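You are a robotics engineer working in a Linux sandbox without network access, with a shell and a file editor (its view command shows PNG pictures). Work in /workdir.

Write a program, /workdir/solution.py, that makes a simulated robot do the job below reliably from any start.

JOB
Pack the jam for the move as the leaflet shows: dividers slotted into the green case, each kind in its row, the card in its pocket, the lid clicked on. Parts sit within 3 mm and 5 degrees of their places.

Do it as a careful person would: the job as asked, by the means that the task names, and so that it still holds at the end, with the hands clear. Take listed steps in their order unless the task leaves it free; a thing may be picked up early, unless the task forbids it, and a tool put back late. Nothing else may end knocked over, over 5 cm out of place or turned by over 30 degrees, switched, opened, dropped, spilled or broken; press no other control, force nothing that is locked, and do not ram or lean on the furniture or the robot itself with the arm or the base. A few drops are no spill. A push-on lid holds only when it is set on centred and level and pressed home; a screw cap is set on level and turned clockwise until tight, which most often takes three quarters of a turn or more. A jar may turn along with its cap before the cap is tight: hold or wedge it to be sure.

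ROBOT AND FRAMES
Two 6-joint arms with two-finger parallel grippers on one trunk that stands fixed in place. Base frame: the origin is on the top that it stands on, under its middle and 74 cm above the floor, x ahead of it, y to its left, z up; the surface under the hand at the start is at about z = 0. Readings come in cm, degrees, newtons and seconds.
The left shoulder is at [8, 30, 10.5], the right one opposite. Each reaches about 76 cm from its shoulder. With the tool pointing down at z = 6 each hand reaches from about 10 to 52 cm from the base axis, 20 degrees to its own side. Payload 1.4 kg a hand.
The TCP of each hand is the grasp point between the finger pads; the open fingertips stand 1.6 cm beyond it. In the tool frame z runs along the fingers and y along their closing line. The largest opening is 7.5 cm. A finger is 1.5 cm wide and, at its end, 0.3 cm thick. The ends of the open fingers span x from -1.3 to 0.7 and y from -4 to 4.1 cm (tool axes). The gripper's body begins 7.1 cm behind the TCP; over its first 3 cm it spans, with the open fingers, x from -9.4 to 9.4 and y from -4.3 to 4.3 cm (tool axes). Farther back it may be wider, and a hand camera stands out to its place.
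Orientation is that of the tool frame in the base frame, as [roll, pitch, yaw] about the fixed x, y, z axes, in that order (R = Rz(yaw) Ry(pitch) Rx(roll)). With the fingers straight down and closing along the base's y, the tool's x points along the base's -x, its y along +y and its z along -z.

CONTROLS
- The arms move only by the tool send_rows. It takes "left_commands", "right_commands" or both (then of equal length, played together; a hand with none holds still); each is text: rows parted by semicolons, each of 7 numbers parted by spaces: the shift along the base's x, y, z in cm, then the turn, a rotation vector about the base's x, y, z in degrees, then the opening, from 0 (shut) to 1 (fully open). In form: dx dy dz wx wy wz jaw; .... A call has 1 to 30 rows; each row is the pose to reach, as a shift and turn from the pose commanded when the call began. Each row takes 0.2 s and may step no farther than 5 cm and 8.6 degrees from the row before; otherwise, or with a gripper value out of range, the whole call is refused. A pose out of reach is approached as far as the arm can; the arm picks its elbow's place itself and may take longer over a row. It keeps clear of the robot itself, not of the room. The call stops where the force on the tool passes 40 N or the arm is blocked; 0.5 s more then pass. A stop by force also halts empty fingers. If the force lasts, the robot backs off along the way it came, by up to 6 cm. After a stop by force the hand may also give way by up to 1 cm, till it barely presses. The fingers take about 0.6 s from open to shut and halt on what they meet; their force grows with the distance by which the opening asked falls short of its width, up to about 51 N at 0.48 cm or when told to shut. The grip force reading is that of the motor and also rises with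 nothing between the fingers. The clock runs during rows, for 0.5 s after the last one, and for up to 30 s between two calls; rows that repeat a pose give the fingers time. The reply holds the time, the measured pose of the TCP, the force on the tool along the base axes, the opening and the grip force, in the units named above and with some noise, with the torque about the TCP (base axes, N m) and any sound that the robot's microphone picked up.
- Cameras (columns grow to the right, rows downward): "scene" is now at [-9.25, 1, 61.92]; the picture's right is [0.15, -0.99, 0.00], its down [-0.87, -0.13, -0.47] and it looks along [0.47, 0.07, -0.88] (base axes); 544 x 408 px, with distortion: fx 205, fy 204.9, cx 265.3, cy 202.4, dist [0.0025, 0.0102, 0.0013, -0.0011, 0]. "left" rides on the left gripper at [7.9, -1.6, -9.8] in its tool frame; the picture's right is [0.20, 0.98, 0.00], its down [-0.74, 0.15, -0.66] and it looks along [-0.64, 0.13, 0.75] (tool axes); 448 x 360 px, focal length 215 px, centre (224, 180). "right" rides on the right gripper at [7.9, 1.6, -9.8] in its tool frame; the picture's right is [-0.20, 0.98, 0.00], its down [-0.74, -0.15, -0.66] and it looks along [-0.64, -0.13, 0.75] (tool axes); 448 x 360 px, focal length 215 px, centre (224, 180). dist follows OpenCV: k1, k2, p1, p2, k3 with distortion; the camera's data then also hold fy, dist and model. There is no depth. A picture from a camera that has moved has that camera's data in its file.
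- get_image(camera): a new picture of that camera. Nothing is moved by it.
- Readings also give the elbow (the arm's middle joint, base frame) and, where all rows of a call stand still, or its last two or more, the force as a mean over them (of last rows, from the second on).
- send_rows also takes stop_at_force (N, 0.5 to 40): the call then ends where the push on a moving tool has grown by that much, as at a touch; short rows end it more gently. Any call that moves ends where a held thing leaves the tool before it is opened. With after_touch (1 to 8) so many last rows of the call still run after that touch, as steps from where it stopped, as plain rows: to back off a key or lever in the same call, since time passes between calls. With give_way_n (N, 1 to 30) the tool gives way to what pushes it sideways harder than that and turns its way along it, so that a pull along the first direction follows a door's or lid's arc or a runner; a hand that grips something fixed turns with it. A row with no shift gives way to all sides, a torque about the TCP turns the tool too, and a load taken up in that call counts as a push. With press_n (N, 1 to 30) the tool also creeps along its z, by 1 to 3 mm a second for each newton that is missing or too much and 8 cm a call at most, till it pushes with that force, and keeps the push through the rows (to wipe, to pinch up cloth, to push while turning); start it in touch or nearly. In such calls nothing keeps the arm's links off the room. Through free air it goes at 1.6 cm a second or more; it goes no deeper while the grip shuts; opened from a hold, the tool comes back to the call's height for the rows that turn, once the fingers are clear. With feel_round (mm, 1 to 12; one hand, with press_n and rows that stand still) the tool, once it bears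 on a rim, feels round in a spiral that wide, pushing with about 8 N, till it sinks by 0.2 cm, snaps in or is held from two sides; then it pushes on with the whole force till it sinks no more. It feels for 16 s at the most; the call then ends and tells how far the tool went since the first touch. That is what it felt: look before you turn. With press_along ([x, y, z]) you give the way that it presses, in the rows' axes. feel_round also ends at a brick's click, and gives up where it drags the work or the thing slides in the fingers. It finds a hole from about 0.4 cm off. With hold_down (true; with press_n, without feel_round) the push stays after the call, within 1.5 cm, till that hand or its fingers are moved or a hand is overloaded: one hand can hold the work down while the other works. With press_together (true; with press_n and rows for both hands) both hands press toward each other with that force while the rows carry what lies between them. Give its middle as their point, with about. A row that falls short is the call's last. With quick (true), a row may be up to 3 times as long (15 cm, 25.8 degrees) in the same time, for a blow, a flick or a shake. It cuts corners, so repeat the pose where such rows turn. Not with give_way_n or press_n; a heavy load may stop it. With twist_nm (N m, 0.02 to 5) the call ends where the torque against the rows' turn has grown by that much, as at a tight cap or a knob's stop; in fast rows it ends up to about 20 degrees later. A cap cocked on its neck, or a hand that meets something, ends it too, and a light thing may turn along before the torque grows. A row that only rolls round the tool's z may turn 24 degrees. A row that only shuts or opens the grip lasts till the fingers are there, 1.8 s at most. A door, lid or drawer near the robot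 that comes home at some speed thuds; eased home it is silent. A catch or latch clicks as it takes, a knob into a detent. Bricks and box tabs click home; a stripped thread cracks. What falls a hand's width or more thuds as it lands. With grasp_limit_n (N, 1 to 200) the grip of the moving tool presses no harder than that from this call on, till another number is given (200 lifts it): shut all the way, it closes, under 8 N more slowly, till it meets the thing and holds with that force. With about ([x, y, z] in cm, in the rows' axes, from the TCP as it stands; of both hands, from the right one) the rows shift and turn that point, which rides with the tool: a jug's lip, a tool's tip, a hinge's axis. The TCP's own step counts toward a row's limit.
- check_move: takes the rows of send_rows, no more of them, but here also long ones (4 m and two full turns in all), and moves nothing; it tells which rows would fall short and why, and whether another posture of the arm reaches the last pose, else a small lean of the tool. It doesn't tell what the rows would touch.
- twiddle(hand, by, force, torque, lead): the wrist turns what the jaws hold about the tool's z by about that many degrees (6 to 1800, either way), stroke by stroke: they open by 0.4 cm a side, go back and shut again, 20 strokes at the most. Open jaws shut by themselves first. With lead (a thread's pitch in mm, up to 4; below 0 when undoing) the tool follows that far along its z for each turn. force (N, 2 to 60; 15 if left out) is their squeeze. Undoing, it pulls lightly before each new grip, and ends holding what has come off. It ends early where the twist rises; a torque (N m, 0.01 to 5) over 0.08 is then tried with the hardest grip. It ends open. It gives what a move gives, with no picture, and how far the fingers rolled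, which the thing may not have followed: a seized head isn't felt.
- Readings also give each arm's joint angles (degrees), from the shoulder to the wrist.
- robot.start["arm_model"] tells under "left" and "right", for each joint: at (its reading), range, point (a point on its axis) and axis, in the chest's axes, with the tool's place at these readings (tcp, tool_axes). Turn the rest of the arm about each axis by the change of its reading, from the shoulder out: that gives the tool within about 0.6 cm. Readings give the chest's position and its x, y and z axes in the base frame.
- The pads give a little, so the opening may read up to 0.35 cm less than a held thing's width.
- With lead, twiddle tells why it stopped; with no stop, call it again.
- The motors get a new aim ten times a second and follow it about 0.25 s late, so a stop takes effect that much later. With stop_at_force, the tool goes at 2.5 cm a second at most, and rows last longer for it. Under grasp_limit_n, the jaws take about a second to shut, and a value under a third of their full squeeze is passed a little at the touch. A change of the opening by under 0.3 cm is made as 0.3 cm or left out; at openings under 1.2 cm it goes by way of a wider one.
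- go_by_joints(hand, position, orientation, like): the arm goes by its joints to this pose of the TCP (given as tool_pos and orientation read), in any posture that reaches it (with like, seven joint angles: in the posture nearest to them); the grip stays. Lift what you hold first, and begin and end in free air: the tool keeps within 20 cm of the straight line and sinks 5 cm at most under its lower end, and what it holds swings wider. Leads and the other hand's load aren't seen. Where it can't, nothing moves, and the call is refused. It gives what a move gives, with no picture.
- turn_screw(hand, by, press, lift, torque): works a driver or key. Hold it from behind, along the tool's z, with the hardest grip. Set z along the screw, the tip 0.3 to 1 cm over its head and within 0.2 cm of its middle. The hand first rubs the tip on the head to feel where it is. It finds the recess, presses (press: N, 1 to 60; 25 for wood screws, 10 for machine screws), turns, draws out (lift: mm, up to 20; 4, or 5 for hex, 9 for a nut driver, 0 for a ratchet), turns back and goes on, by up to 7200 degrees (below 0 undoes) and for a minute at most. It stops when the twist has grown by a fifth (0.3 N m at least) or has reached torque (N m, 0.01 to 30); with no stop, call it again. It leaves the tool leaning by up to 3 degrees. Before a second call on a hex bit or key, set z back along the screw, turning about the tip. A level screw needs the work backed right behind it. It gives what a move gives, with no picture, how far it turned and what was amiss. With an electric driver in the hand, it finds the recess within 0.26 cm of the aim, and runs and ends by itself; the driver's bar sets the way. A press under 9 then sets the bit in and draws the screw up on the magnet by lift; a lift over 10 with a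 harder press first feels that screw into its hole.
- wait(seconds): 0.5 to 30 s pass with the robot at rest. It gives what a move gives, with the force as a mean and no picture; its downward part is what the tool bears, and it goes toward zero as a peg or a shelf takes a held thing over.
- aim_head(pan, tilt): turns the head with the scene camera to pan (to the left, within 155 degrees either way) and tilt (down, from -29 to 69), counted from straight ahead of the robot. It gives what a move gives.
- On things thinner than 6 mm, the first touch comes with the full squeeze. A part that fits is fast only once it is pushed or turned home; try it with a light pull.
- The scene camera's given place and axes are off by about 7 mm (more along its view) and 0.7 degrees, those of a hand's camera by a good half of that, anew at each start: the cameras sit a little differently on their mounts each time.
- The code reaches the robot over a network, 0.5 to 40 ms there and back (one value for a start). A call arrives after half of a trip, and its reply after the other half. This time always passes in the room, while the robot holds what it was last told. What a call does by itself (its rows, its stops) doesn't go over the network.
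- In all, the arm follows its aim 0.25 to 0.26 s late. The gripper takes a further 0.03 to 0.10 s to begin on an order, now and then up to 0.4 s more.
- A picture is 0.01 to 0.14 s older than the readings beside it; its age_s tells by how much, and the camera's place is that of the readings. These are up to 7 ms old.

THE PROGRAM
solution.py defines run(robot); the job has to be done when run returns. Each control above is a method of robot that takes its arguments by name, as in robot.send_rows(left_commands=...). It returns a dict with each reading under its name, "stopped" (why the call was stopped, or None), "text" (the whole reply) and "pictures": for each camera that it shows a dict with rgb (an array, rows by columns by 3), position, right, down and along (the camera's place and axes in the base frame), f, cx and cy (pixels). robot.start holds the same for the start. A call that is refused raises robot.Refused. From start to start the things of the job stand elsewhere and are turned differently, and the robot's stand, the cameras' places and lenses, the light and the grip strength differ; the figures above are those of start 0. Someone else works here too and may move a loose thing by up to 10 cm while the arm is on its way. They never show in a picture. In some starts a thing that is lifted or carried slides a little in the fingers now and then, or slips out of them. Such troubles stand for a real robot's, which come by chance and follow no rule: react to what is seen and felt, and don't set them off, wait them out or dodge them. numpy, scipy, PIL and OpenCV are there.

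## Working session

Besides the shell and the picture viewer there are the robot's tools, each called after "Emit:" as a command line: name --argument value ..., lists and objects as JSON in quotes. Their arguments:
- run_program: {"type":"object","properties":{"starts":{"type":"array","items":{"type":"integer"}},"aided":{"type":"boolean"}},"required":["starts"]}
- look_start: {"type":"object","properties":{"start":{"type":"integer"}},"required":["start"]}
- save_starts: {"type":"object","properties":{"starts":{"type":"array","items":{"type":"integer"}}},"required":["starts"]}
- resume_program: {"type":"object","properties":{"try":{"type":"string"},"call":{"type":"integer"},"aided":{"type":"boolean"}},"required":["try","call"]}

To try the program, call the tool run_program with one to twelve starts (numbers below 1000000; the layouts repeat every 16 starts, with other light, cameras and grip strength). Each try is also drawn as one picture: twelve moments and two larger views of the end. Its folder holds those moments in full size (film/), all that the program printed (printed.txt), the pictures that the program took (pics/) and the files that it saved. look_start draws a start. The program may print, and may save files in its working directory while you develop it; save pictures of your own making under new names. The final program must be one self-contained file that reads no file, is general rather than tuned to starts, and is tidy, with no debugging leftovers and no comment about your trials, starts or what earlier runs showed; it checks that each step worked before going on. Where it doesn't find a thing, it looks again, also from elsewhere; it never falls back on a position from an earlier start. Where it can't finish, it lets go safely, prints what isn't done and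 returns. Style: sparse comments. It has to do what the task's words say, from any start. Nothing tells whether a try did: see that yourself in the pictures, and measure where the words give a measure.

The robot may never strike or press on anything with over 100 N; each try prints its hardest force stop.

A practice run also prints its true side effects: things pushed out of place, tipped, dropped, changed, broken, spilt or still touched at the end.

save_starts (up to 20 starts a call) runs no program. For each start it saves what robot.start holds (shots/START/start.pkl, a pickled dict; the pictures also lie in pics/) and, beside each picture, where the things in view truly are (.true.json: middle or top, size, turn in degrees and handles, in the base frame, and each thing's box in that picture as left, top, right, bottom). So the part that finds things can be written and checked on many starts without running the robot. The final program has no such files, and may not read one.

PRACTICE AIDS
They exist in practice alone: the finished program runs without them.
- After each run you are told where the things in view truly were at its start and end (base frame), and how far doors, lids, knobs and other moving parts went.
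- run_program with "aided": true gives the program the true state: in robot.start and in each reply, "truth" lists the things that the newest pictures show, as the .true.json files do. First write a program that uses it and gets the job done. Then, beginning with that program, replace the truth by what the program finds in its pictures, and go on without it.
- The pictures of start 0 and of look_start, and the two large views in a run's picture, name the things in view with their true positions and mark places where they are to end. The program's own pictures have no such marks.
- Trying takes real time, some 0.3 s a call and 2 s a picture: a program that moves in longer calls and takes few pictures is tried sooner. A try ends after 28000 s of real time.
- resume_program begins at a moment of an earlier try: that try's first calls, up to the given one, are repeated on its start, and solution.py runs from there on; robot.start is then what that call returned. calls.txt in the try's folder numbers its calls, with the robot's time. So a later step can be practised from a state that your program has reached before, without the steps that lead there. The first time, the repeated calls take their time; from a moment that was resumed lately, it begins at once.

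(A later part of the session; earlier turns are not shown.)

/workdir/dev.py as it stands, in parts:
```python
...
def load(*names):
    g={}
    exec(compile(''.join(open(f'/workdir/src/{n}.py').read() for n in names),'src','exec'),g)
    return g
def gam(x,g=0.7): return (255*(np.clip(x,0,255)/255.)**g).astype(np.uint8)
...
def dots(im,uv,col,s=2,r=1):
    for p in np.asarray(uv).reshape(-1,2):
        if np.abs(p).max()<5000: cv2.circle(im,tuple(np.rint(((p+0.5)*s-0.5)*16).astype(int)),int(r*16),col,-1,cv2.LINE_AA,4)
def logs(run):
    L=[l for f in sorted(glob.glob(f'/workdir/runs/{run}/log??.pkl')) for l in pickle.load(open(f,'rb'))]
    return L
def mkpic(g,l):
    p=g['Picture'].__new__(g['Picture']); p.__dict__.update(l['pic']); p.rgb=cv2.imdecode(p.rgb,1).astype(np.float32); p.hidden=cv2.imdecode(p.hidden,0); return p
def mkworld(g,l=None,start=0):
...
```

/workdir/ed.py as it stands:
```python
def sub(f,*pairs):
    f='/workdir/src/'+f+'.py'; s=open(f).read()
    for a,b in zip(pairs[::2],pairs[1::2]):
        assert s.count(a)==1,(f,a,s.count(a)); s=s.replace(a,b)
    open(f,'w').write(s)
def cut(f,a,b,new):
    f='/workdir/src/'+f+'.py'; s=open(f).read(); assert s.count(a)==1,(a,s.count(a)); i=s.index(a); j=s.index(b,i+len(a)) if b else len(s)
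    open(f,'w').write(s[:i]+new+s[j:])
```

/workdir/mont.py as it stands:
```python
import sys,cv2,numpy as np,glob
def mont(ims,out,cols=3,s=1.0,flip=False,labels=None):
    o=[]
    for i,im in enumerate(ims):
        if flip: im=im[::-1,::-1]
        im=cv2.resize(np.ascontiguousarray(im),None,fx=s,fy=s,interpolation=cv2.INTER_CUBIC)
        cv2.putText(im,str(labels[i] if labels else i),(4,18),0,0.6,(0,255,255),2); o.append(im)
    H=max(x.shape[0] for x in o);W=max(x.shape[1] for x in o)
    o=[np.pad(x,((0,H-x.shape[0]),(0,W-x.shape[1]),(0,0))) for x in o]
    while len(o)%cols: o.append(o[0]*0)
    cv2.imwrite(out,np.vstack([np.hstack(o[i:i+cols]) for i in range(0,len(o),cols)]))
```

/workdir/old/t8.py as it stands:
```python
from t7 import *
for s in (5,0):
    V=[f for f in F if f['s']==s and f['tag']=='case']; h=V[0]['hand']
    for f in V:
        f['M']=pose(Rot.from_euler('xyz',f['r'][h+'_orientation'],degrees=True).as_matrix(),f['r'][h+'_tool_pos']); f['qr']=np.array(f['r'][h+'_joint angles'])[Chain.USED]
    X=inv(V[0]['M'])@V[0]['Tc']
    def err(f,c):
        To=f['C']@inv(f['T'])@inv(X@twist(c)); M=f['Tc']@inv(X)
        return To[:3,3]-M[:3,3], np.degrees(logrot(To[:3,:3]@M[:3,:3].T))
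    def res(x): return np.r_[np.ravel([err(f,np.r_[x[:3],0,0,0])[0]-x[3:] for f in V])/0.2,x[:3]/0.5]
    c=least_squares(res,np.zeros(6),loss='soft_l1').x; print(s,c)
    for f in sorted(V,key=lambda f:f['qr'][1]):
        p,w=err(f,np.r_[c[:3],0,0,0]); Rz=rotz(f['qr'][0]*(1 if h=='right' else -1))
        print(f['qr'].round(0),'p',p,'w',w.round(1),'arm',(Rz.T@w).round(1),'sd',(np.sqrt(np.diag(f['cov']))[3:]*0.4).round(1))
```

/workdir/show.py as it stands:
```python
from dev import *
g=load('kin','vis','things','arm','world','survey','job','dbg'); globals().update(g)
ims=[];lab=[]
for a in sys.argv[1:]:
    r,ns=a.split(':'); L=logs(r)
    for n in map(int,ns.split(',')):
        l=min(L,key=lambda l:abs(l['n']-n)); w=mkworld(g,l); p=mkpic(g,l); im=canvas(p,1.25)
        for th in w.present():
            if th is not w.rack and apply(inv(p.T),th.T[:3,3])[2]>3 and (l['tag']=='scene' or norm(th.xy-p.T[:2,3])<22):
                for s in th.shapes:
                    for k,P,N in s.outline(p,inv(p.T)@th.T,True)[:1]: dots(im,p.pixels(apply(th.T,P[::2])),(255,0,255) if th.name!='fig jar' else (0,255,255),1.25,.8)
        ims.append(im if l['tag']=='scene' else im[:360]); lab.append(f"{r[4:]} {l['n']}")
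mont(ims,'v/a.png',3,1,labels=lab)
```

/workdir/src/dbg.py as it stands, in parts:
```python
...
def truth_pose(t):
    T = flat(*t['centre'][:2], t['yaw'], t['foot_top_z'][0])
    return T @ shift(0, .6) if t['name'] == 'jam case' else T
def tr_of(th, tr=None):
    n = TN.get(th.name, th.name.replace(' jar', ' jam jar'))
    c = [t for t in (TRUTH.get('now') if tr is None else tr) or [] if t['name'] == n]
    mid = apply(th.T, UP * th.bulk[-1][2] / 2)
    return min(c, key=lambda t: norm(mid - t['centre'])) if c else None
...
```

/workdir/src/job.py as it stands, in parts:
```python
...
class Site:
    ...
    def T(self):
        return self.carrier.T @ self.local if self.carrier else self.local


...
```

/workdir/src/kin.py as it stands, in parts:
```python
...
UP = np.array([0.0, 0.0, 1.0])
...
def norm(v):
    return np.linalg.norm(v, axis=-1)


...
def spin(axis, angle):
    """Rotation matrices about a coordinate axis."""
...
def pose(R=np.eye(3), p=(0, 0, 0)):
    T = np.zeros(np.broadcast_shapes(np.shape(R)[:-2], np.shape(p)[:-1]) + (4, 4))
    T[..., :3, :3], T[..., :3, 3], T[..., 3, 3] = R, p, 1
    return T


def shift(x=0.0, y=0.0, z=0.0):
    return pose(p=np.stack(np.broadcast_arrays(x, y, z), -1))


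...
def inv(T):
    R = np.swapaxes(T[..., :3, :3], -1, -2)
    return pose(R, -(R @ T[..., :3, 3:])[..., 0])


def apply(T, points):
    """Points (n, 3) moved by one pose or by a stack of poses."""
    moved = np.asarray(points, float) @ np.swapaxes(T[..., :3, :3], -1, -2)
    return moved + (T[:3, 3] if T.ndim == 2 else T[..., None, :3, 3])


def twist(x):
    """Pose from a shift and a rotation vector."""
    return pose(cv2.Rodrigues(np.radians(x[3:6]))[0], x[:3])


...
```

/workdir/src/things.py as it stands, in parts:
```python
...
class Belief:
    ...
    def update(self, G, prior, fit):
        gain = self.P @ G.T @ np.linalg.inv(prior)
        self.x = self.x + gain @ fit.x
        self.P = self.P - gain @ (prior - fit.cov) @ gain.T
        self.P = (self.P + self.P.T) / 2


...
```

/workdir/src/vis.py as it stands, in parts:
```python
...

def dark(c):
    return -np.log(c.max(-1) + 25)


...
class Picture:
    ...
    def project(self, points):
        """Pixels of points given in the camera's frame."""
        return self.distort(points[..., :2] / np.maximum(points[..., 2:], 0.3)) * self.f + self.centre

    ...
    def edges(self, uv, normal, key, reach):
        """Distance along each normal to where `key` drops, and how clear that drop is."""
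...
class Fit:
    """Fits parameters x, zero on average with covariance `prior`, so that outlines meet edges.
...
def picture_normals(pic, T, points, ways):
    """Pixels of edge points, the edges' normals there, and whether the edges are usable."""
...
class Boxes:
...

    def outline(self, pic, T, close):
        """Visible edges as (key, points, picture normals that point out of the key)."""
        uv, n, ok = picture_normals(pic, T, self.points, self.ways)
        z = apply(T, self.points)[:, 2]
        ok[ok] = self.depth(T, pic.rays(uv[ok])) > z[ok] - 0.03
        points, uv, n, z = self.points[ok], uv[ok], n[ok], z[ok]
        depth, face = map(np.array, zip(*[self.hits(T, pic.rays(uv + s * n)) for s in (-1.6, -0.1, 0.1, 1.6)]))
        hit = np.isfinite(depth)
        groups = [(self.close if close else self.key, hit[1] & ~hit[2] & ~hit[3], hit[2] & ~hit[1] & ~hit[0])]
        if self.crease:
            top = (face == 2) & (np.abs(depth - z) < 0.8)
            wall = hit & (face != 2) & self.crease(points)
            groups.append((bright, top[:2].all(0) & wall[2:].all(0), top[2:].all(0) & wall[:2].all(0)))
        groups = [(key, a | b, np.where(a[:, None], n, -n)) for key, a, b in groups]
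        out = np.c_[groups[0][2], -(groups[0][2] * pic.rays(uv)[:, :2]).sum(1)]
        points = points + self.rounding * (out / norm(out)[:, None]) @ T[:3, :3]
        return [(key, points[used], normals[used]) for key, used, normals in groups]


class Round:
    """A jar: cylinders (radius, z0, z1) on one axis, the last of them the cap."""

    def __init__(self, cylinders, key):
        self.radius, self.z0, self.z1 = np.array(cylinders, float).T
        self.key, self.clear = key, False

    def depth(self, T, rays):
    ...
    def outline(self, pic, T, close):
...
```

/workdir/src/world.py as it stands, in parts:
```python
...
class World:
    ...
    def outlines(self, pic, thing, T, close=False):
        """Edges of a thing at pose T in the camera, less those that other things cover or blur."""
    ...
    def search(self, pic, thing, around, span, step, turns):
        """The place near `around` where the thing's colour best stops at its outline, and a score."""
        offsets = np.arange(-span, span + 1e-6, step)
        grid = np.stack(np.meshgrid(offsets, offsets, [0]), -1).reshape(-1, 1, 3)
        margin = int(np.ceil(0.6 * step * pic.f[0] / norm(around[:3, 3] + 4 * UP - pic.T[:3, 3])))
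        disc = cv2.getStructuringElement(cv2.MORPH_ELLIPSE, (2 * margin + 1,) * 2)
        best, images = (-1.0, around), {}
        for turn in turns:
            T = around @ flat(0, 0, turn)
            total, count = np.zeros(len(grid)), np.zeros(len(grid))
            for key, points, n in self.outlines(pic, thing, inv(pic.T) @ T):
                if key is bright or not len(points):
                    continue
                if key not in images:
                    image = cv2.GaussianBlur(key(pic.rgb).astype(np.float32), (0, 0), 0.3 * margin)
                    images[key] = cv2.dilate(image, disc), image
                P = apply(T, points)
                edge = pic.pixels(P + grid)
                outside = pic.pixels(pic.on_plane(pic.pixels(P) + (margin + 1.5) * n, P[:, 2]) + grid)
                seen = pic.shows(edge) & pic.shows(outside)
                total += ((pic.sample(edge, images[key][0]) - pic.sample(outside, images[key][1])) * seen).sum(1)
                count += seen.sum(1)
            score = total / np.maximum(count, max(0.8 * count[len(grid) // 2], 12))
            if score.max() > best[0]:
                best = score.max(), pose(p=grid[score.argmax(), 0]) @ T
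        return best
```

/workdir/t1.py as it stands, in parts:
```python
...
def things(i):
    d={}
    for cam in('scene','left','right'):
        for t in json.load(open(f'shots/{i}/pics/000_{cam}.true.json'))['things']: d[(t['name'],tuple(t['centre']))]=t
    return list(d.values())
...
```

View /workdir/v/a.png

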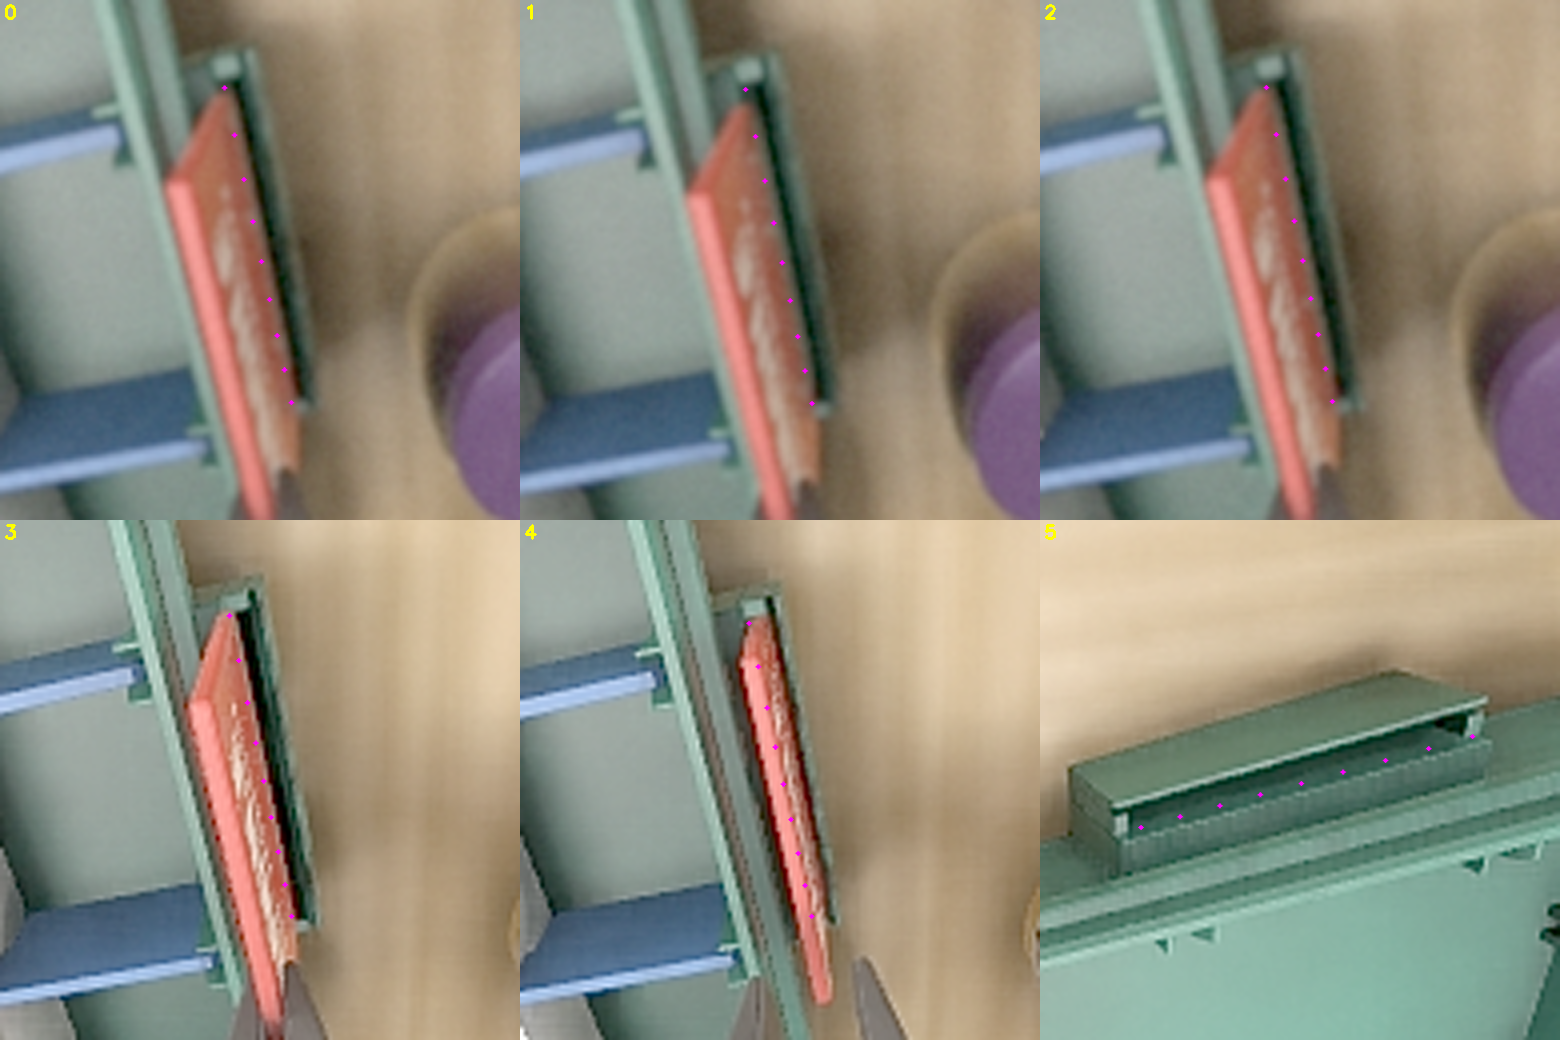

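```bash
cd /workdir && python - <<'E'
from ed import *
cut('vis',"    def outline(self, pic, T, close):\n        eye = inv(T)[:3, 3]",None,'''    def outline(self, pic, T, close):
        eye = inv(T)[:3, 3]
        out = spin(2, np.arange(0, 360, 5))[:, :, 0]
        spread = np.degrees(np.arccos(min(self.radius[-1] / (norm(eye[:2]) + 1e-6), 1)))
        flanks = spin(2, np.degrees(np.arctan2(eye[1], eye[0])) + np.array([spread, -spread]))[:, :, 0]
        groups = []
        for key, radius, end, heights, step in ((self.key, CAP_R, 6.75, np.linspace(5.8, 6.5, 4), 1),
                                                (jam, BODY_R, FOOT_Z, np.linspace(0.6, 4.8, 10), 4))[:PARTS]:
            sign, rim = np.sign(end - 3), out[::step]
            radial = np.vstack([rim, np.repeat(flanks, len(heights), 0)])
            points = radial * radius + np.outer(np.r_[[end] * len(rim), heights, heights], UP)
            ways = np.vstack([np.cross(UP, rim), np.tile(UP, (2 * len(heights), 1))])
            uv, n, ok = picture_normals(pic, T, points, ways)
            wall, face = rim @ eye > radius, sign * (eye[2] - end) > 0
            inward = points - radial * 0.5
            if not face:
                inward[:len(rim)] = points[:len(rim)] - sign * 0.5 * UP
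            n *= np.sign((n * (uv - pic.project(apply(T, inward)))).sum(1))[:, None]
            crease = close & (sign > 0) & (((pic.project(apply(T, points - UP * 1.1)) - uv) * n).sum(1) > 4.5)
            ok &= np.r_[wall != face, [spread > 25] * 2 * len(heights)] | (crease & np.r_[wall, [False] * 2 * len(heights)])
            groups.append((hue if close else key, points[ok], n[ok]))
        return groups


CAP_R, BODY_R, FOOT_Z, PARTS = 2.23, 2.42, 0.1, 2
''')
sub('vis','''def dark(c):''','''def jam(c):
    return -0.8 * np.log(c[..., 2] + 15)


def dark(c):''')
E
cat t8.py; python show.py 015_start2:290,292 015_start6:392,399,384 015_start4:225
```

```text
from dev import *
g=load('kin','vis','things','arm','world','survey','job','dbg'); globals().update(g)
from collections import defaultdict
res=defaultdict(list)
for r in sys.argv[1:]:
    for l in logs(r):
        if l['tag']=='scene': continue
        w=mkworld(g,l); a=[a for a in w.arms if a.name==l['tag']][0]; th=a.held
        if not th or norm(th.xy-w.case.xy)>12: continue
        p=mkpic(g,l); c=tr_of(w.case,l['truth']); t=tr_of(th,l['truth'])
        if not c or not t: continue
        C0=inv(p.T)@w.case.T
        f=Fit(p,lambda y,cl:w.outlines(p,w.case,twist(y)@C0,cl),lambda y:twist(y)@C0,np.diag([.3,.3,.3,.6,.6,.6])**2,(6,3,2,2))
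        C=twist(f.x)@C0; h=th.bulk[-1][2]/2
        true=apply(a.mount@C@inv(truth_pose(c)),t['centre'])
        e0=true-apply(th.local,UP*h)
        f2,loc=w.refit(p,th,GRIPS[th.name].point,(.5,.1,.5,.15,.3,.15)); e1=true-apply(loc,UP*h)
        f3,loc=w.refit(p,th,GRIPS[th.name].point,(.5,.1,.5,.15,5,.15)); e2=true-apply(loc,UP*h)
        res[r,a.name,th.name].append(np.r_[e0,e1,e2,f3.x[4],np.sqrt(np.diag(f3.cov))[[0,2,4]]])
for k,v in res.items():
    v=np.array(v); m=v.mean(0); s=v.std(0); print(*k,len(v),'\n  belief',m[:3],s[:3],'shift',m[3:6],s[3:6],'free',m[6:10],s[6:10],'cov',m[10:])
```

View /workdir/v/a.png

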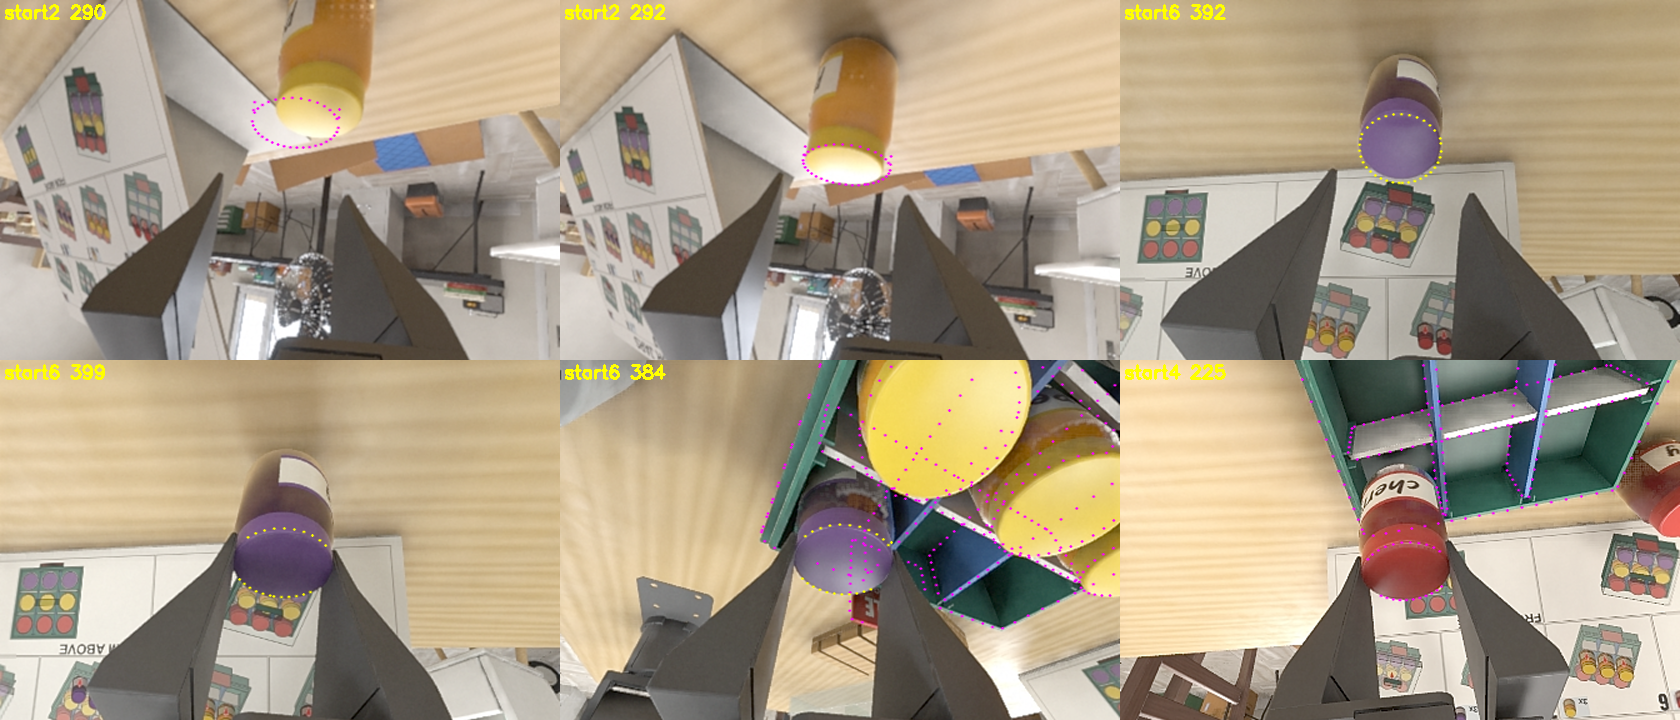

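```bash
cd /workdir && cat > t14.py <<'E'
from dev import *
g=load('kin','vis','things','arm','world','survey','job','dbg'); globals().update(g)
from collections import defaultdict
res=defaultdict(list); ims=[]
for r in sys.argv[1:]:
    for l in logs(r):
        if l['tag']=='scene': continue
        w=mkworld(g,l); a=[a for a in w.arms if a.name==l['tag']][0]; p=mkpic(g,l); p.arm=a
        if a.held: continue
        js=[j for j in w.jars if j.known and not j.carrier and norm(j.xy-a.T[:2,3])<2.5]
        if not js: continue
        th=js[0]; T=inv(p.T)@th.T; g['PARTS']=1
        f=Fit(p,lambda y,cl:w.outlines(p,th,T@shift(*y),cl),lambda y:T@shift(*y),np.diag([.5,.5,.001])**2,(8,4,2,2)); T=T@shift(*f.x)
        g['PARTS']=2
        if f.share<.7: continue
        k,P,n=w.outlines(p,th,T,False)[1]
        if len(P)<5: continue
        for key in (jam,hue):
            d,s=p.edges(p.project(apply(T,P)),n,key,4); d=d*apply(T,P)[:,2]/p.f[0]
            for nm,m in (('foot',P[:,2]<.3),('side',P[:,2]>.3)):
                res[th.name,key.__name__,nm]+=list(np.c_[d,s][m])
        if len(ims)<40:
            u,v=p.project(apply(T,UP*4)).astype(int); c=np.pad(p.rgb,((199,199),(199,199),(0,0)),mode='edge')[v+199-65:v+199+65,u+199-65:u+199+65]
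            im=cv2.resize(gam(c[:,:,::-1],.75),None,fx=3,fy=3,interpolation=cv2.INTER_CUBIC)
            for k,P,n in w.outlines(p,th,T,False): dots(im,p.project(apply(T,P))-[u-65,v-65],(255,255,0),3,1.2)
            ims.append(im)
for k,v in sorted(res.items()): v=np.array(v); ok=v[:,1]>.15; print(*k,len(v),'%.2f'%ok.mean(),np.percentile(v[ok,0],[10,25,50,75,90]))
mont(ims[::5],'v/a.png',4,1)
E
python t14.py 015_start{1,3,4,5,6}
```

```text
cherry jar hue foot 317 0.70 [-0.31 -0.19 -0.11 -0.01  0.08]
cherry jar hue side 820 0.99 [-0.17 -0.09 -0.02  0.03  0.07]
cherry jar jam foot 317 0.28 [-0.36 -0.28 -0.17  0.05  0.21]
cherry jar jam side 820 0.94 [-0.2  -0.1  -0.01  0.03  0.07]
fig jar hue foot 157 0.61 [-0.33 -0.24 -0.18 -0.06  0.04]
fig jar hue side 420 0.95 [-0.18 -0.09 -0.02  0.04  0.1 ]
fig jar jam foot 157 0.20 [-0.37 -0.29 -0.2  -0.1   0.07]
fig jar jam side 420 0.90 [-0.19 -0.09 -0.02  0.04  0.09]
peach jar hue foot 162 0.98 [-0.24 -0.16 -0.1  -0.04 -0.  ]
peach jar hue side 440 0.97 [-0.18 -0.05  0.01  0.05  0.09]
peach jar jam foot 162 0.28 [-0.3  -0.2   0.06  0.23  0.31]
peach jar jam side 440 0.91 [-0.23 -0.09  0.01  0.05  0.08]
```

View /workdir/v/a.png

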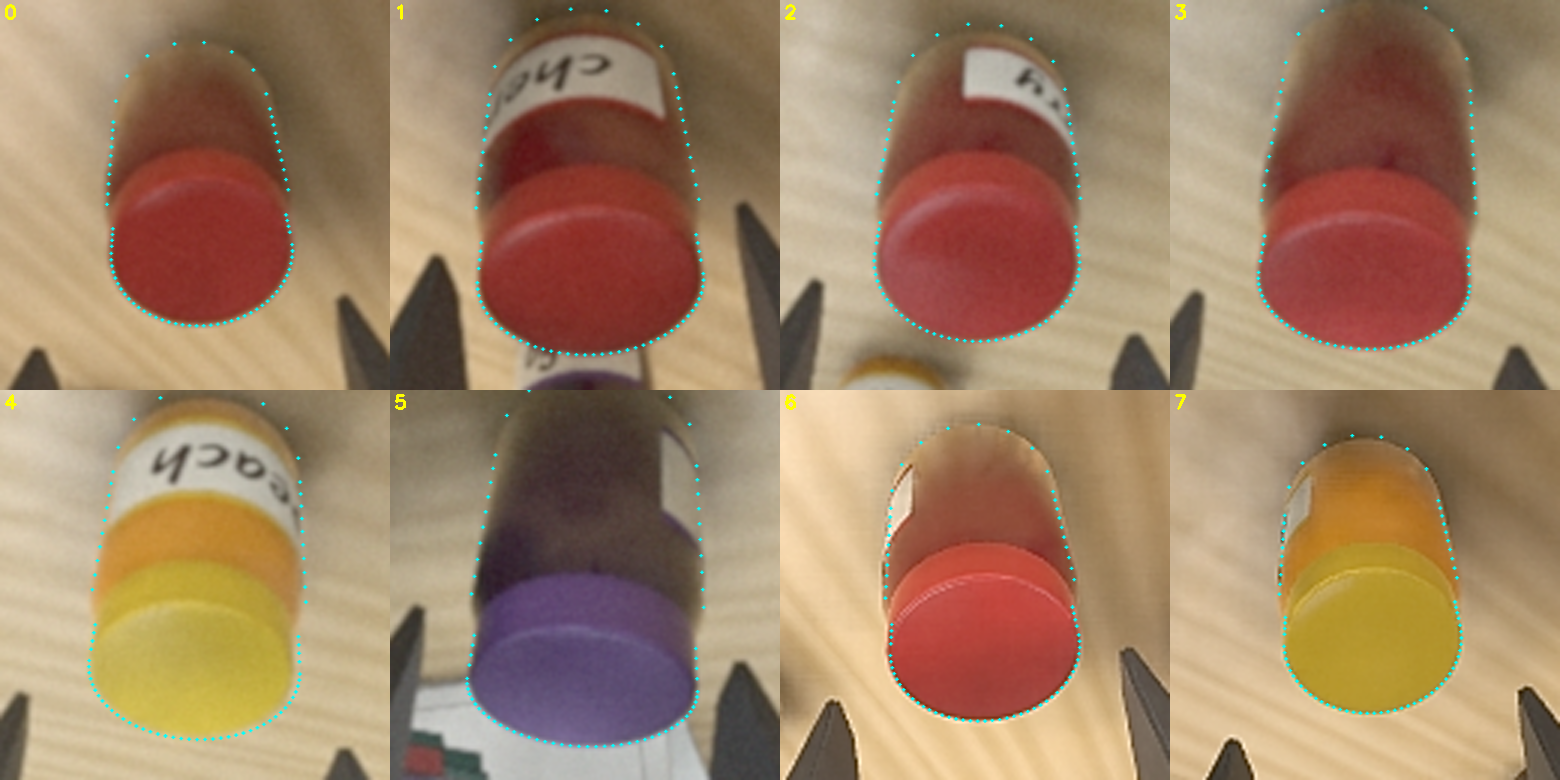

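```bash
cd /workdir && python - <<'E'
from ed import *
cut('vis',"    def outline(self, pic, T, close):\n        eye = inv(T)[:3, 3]",None,'''    def outline(self, pic, T, close):
        eye, ring = inv(T)[:3, 3], spin(2, np.arange(0, 360, 5))[:, :, 0]
        top, neck, radius = self.z1[-1], self.z0[-1], self.radius[-1]
        wall, face = ring @ eye > radius, eye[2] > top
        spread = np.degrees(np.arccos(min(radius / (norm(eye[:2]) + 1e-6), 1)))
        flanks = spin(2, np.degrees(np.arctan2(eye[1], eye[0])) + np.array([spread, -spread]))[:, :, 0]

        def edge(key, out, r, z, inward, width=0.0):
            """Edge points whose key lies toward `inward`, in a band at least `width` pixels wide."""
            points = out * r + np.multiply.outer(z, UP)
            ways = np.tile(UP, (len(out), 1)) if np.ndim(z) else np.cross(UP, out)
            uv, n, ok = picture_normals(pic, T, points, ways)
            band = (n * (uv - pic.project(apply(T, points + inward)))).sum(1)
            ok &= np.abs(band) > width
            return hue if close else key, points[ok], (n * np.sign(band)[:, None])[ok]

        def flank(key, r, heights):
            out = np.repeat(flanks, len(heights), 0)
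            return edge(key, out, r, np.tile(heights, 2), -out, 0 if spread > 30 else np.inf)

        rim = ring[wall != face]
        groups = [edge(self.key, rim, radius - 0.02, top - 0.05, -rim if face else -UP),
                  flank(self.key, radius, np.linspace(neck + 0.2, top - 0.3, 4)),
                  flank(jam, self.radius[0] - 0.02, np.linspace(1.5, neck - 0.9, 7)),
                  edge(hue, ring[wall & (eye[2] > neck - 2)], radius, NECK, 1.1 * UP, 4.5)]
        groups += [edge(hue, ring[wall & face], radius - 0.02, top - 0.05, -1.1 * UP, 4.5)] * close
        return [g for i, g in enumerate(groups) if i not in SKIP]


NECK, SKIP = 5.6, ()
''')
sub('world',"if key is bright or not len(points):","if key in (bright, hue) or not len(points):")
E
cat > t14.py <<'E'
from dev import *
g=load('kin','vis','things','arm','world','survey','job','dbg'); globals().update(g)
from collections import defaultdict
res=defaultdict(list); ims=[]
for r in sys.argv[1:]:
    for l in logs(r):
        if l['tag']=='scene': continue
        w=mkworld(g,l); a=[a for a in w.arms if a.name==l['tag']][0]; p=mkpic(g,l); p.arm=a
        if a.held: continue
        js=[j for j in w.jars if j.known and not j.carrier and norm(j.xy-a.T[:2,3])<2.5]
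        if not js: continue
        th=js[0]; T=inv(p.T)@th.T; g['SKIP']=(1,2,3)
        f=Fit(p,lambda y,cl:w.outlines(p,th,T@shift(*y),cl),lambda y:T@shift(*y),np.diag([.5,.5,.001])**2,(8,4,2,2)); T=T@shift(*f.x)
        g['SKIP']=()
        if f.share<.7: continue
        for i,(k,P,n) in enumerate(w.outlines(p,th,T,True)):
            if not len(P): continue
            d,s=p.edges(p.project(apply(T,P)),n,k,4); d=d*apply(T,P)[:,2]/p.f[0]
            res[i,th.name]+=list(np.c_[d,s])
for k,v in sorted(res.items()): v=np.array(v); ok=v[:,1]>.15; print(*k,len(v),'%.2f'%ok.mean(),np.percentile(v[ok,0],[10,25,50,75,90]))
E
python t14.py 015_start{1,3,4,5,6}
```

```text
0 cherry jar 1685 1.00 [-0.02 -0.01  0.    0.01  0.03]
0 fig jar 901 1.00 [-0.02 -0.01  0.    0.01  0.04]
0 peach jar 916 1.00 [-0.01 -0.    0.01  0.02  0.04]
1 cherry jar 328 1.00 [-0.04 -0.02  0.    0.03  0.06]
1 fig jar 176 1.00 [-0.06 -0.03  0.    0.05  0.08]
1 peach jar 176 1.00 [-0.04 -0.01  0.02  0.05  0.07]
2 cherry jar 574 1.00 [-0.14 -0.08 -0.01  0.03  0.06]
2 fig jar 308 0.98 [-0.16 -0.08 -0.01  0.05  0.1 ]
2 peach jar 308 1.00 [-0.14 -0.03  0.02  0.05  0.1 ]
3 cherry jar 983 0.98 [-0.06 -0.03 -0.    0.06  0.08]
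3 fig jar 531 0.99 [-0.08 -0.05  0.01  0.09  0.13]
3 peach jar 496 0.98 [-0.04 -0.02  0.    0.04  0.11]
4 cherry jar 1000 0.96 [-0.16 -0.09 -0.02  0.01  0.07]
4 fig jar 539 0.80 [-0.21 -0.11 -0.03  0.02  0.07]
4 peach jar 507 0.97 [-0.16 -0.09 -0.02 -0.    0.02]
```

```bash
cd /workdir && cat > t15.py <<'E'
# jar fits relative to the case vs truth: free shift (in hand) and on the floor
from dev import *
g=load('kin','vis','things','arm','world','survey','job','dbg'); globals().update(g)
from collections import defaultdict
res=defaultdict(list)
opts=[(1,2,3),(2,4),(4,),(),(2,)]
for r in sys.argv[1:]:
    prev=None
    for l in logs(r):
        if l['tag']=='scene': continue
        w=mkworld(g,l); a=[a for a in w.arms if a.name==l['tag']][0]; th=a.held; after=False
        if not th and prev is not None: th=w.things[prev]; after=True
        prev=w.things.index(th) if th and not after else None
        if not th or 'jar' not in th.name or norm(th.xy-w.case.xy)>12: continue
        p=mkpic(g,l); p.arm=a; c=tr_of(w.case,l['truth']); t=tr_of(th,l['truth'])
        if not c or not t: continue
        C0=inv(p.T)@w.case.T
        f=Fit(p,lambda y,cl:w.outlines(p,w.case,twist(y)@C0,cl),lambda y:twist(y)@C0,np.diag([.06,.06,.06,.3,.3,.3])**2,(6,3,2,2))
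        if f.share<.5: continue
        C=twist(f.x)@C0; tc=apply(inv(truth_pose(c)),t['centre'])-UP*3.4
        T=C@pose(p=tc)
        fw=inv(C)[:3,2]*[1,1,0]; fw/=norm(fw); los=apply(T,UP*6.8); los=inv(C)[:3,:3]@los/norm(los)
        for o in opts:
            g['SKIP']=o
            f2=Fit(p,lambda y,cl:w.outlines(p,th,T@shift(*y),cl),lambda y:T@shift(*y),np.diag([.3,.3,.001])**2,(8,4,2,2))
            f3=Fit(p,lambda y,cl:w.outlines(p,th,T@shift(*y),cl),lambda y:T@shift(*y),np.diag([1,1,1])**2,(8,4,2,2))
            res['after' if after else 'low' if tc[2]<2 else 'high',o].append([f2.x@fw,f2.x@np.cross(UP,fw),f3.x@los,f2.share])
for k,v in sorted(res.items()): v=np.array(v); print(*k,len(v),v.mean(0),v.std(0)[:3],np.abs(v).max(0)[:3],'%.2f'%v[:,3].min())
E
python t15.py 015_start{1,2,3,4,5,6}
```

```text
after () 33 [0.02 0.   0.04 0.93] [0.06 0.05 0.2 ] [0.15 0.09 1.01] 0.83
after (1, 2, 3) 33 [0.01 0.   0.09 0.93] [0.06 0.05 0.09] [0.13 0.09 0.28] 0.76
after (2,) 33 [0.02 0.   0.05 0.94] [0.06 0.04 0.19] [0.15 0.09 0.94] 0.84
after (2, 4) 33 [0.03 0.   0.06 0.96] [0.06 0.05 0.19] [0.15 0.09 0.97] 0.89
after (4,) 33 [0.02 0.   0.05 0.94] [0.06 0.05 0.2 ] [0.15 0.09 0.99] 0.84
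high () 99 [ 0.06 -0.01  0.11  0.85] [0.07 0.06 0.09] [0.25 0.2  0.35] 0.72
high (1, 2, 3) 99 [ 0.04 -0.01  0.1   0.84] [0.08 0.07 0.19] [0.25 0.16 0.59] 0.60
high (2,) 99 [ 0.06 -0.02  0.12  0.87] [0.07 0.06 0.09] [0.25 0.19 0.36] 0.67
high (2, 4) 99 [ 0.07 -0.02  0.13  0.95] [0.07 0.06 0.1 ] [0.25 0.19 0.43] 0.72
high (4,) 99 [ 0.07 -0.01  0.11  0.92] [0.07 0.06 0.1 ] [0.24 0.19 0.42] 0.75
low () 36 [ 0.03 -0.02  0.03  0.81] [0.09 0.05 0.08] [0.17 0.17 0.21] 0.00
low (1, 2, 3) 36 [ 0.02 -0.01 -0.04  0.8 ] [0.11 0.06 0.15] [0.26 0.18 0.33] 0.00
low (2,) 36 [ 0.03 -0.02  0.04  0.83] [0.09 0.05 0.08] [0.17 0.16 0.22] 0.00
low (2, 4) 36 [ 0.04 -0.02  0.05  0.87] [0.09 0.05 0.08] [0.18 0.16 0.23] 0.00
low (4,) 36 [ 0.04 -0.02  0.04  0.85] [0.09 0.05 0.08] [0.18 0.16 0.22] 0.00
```

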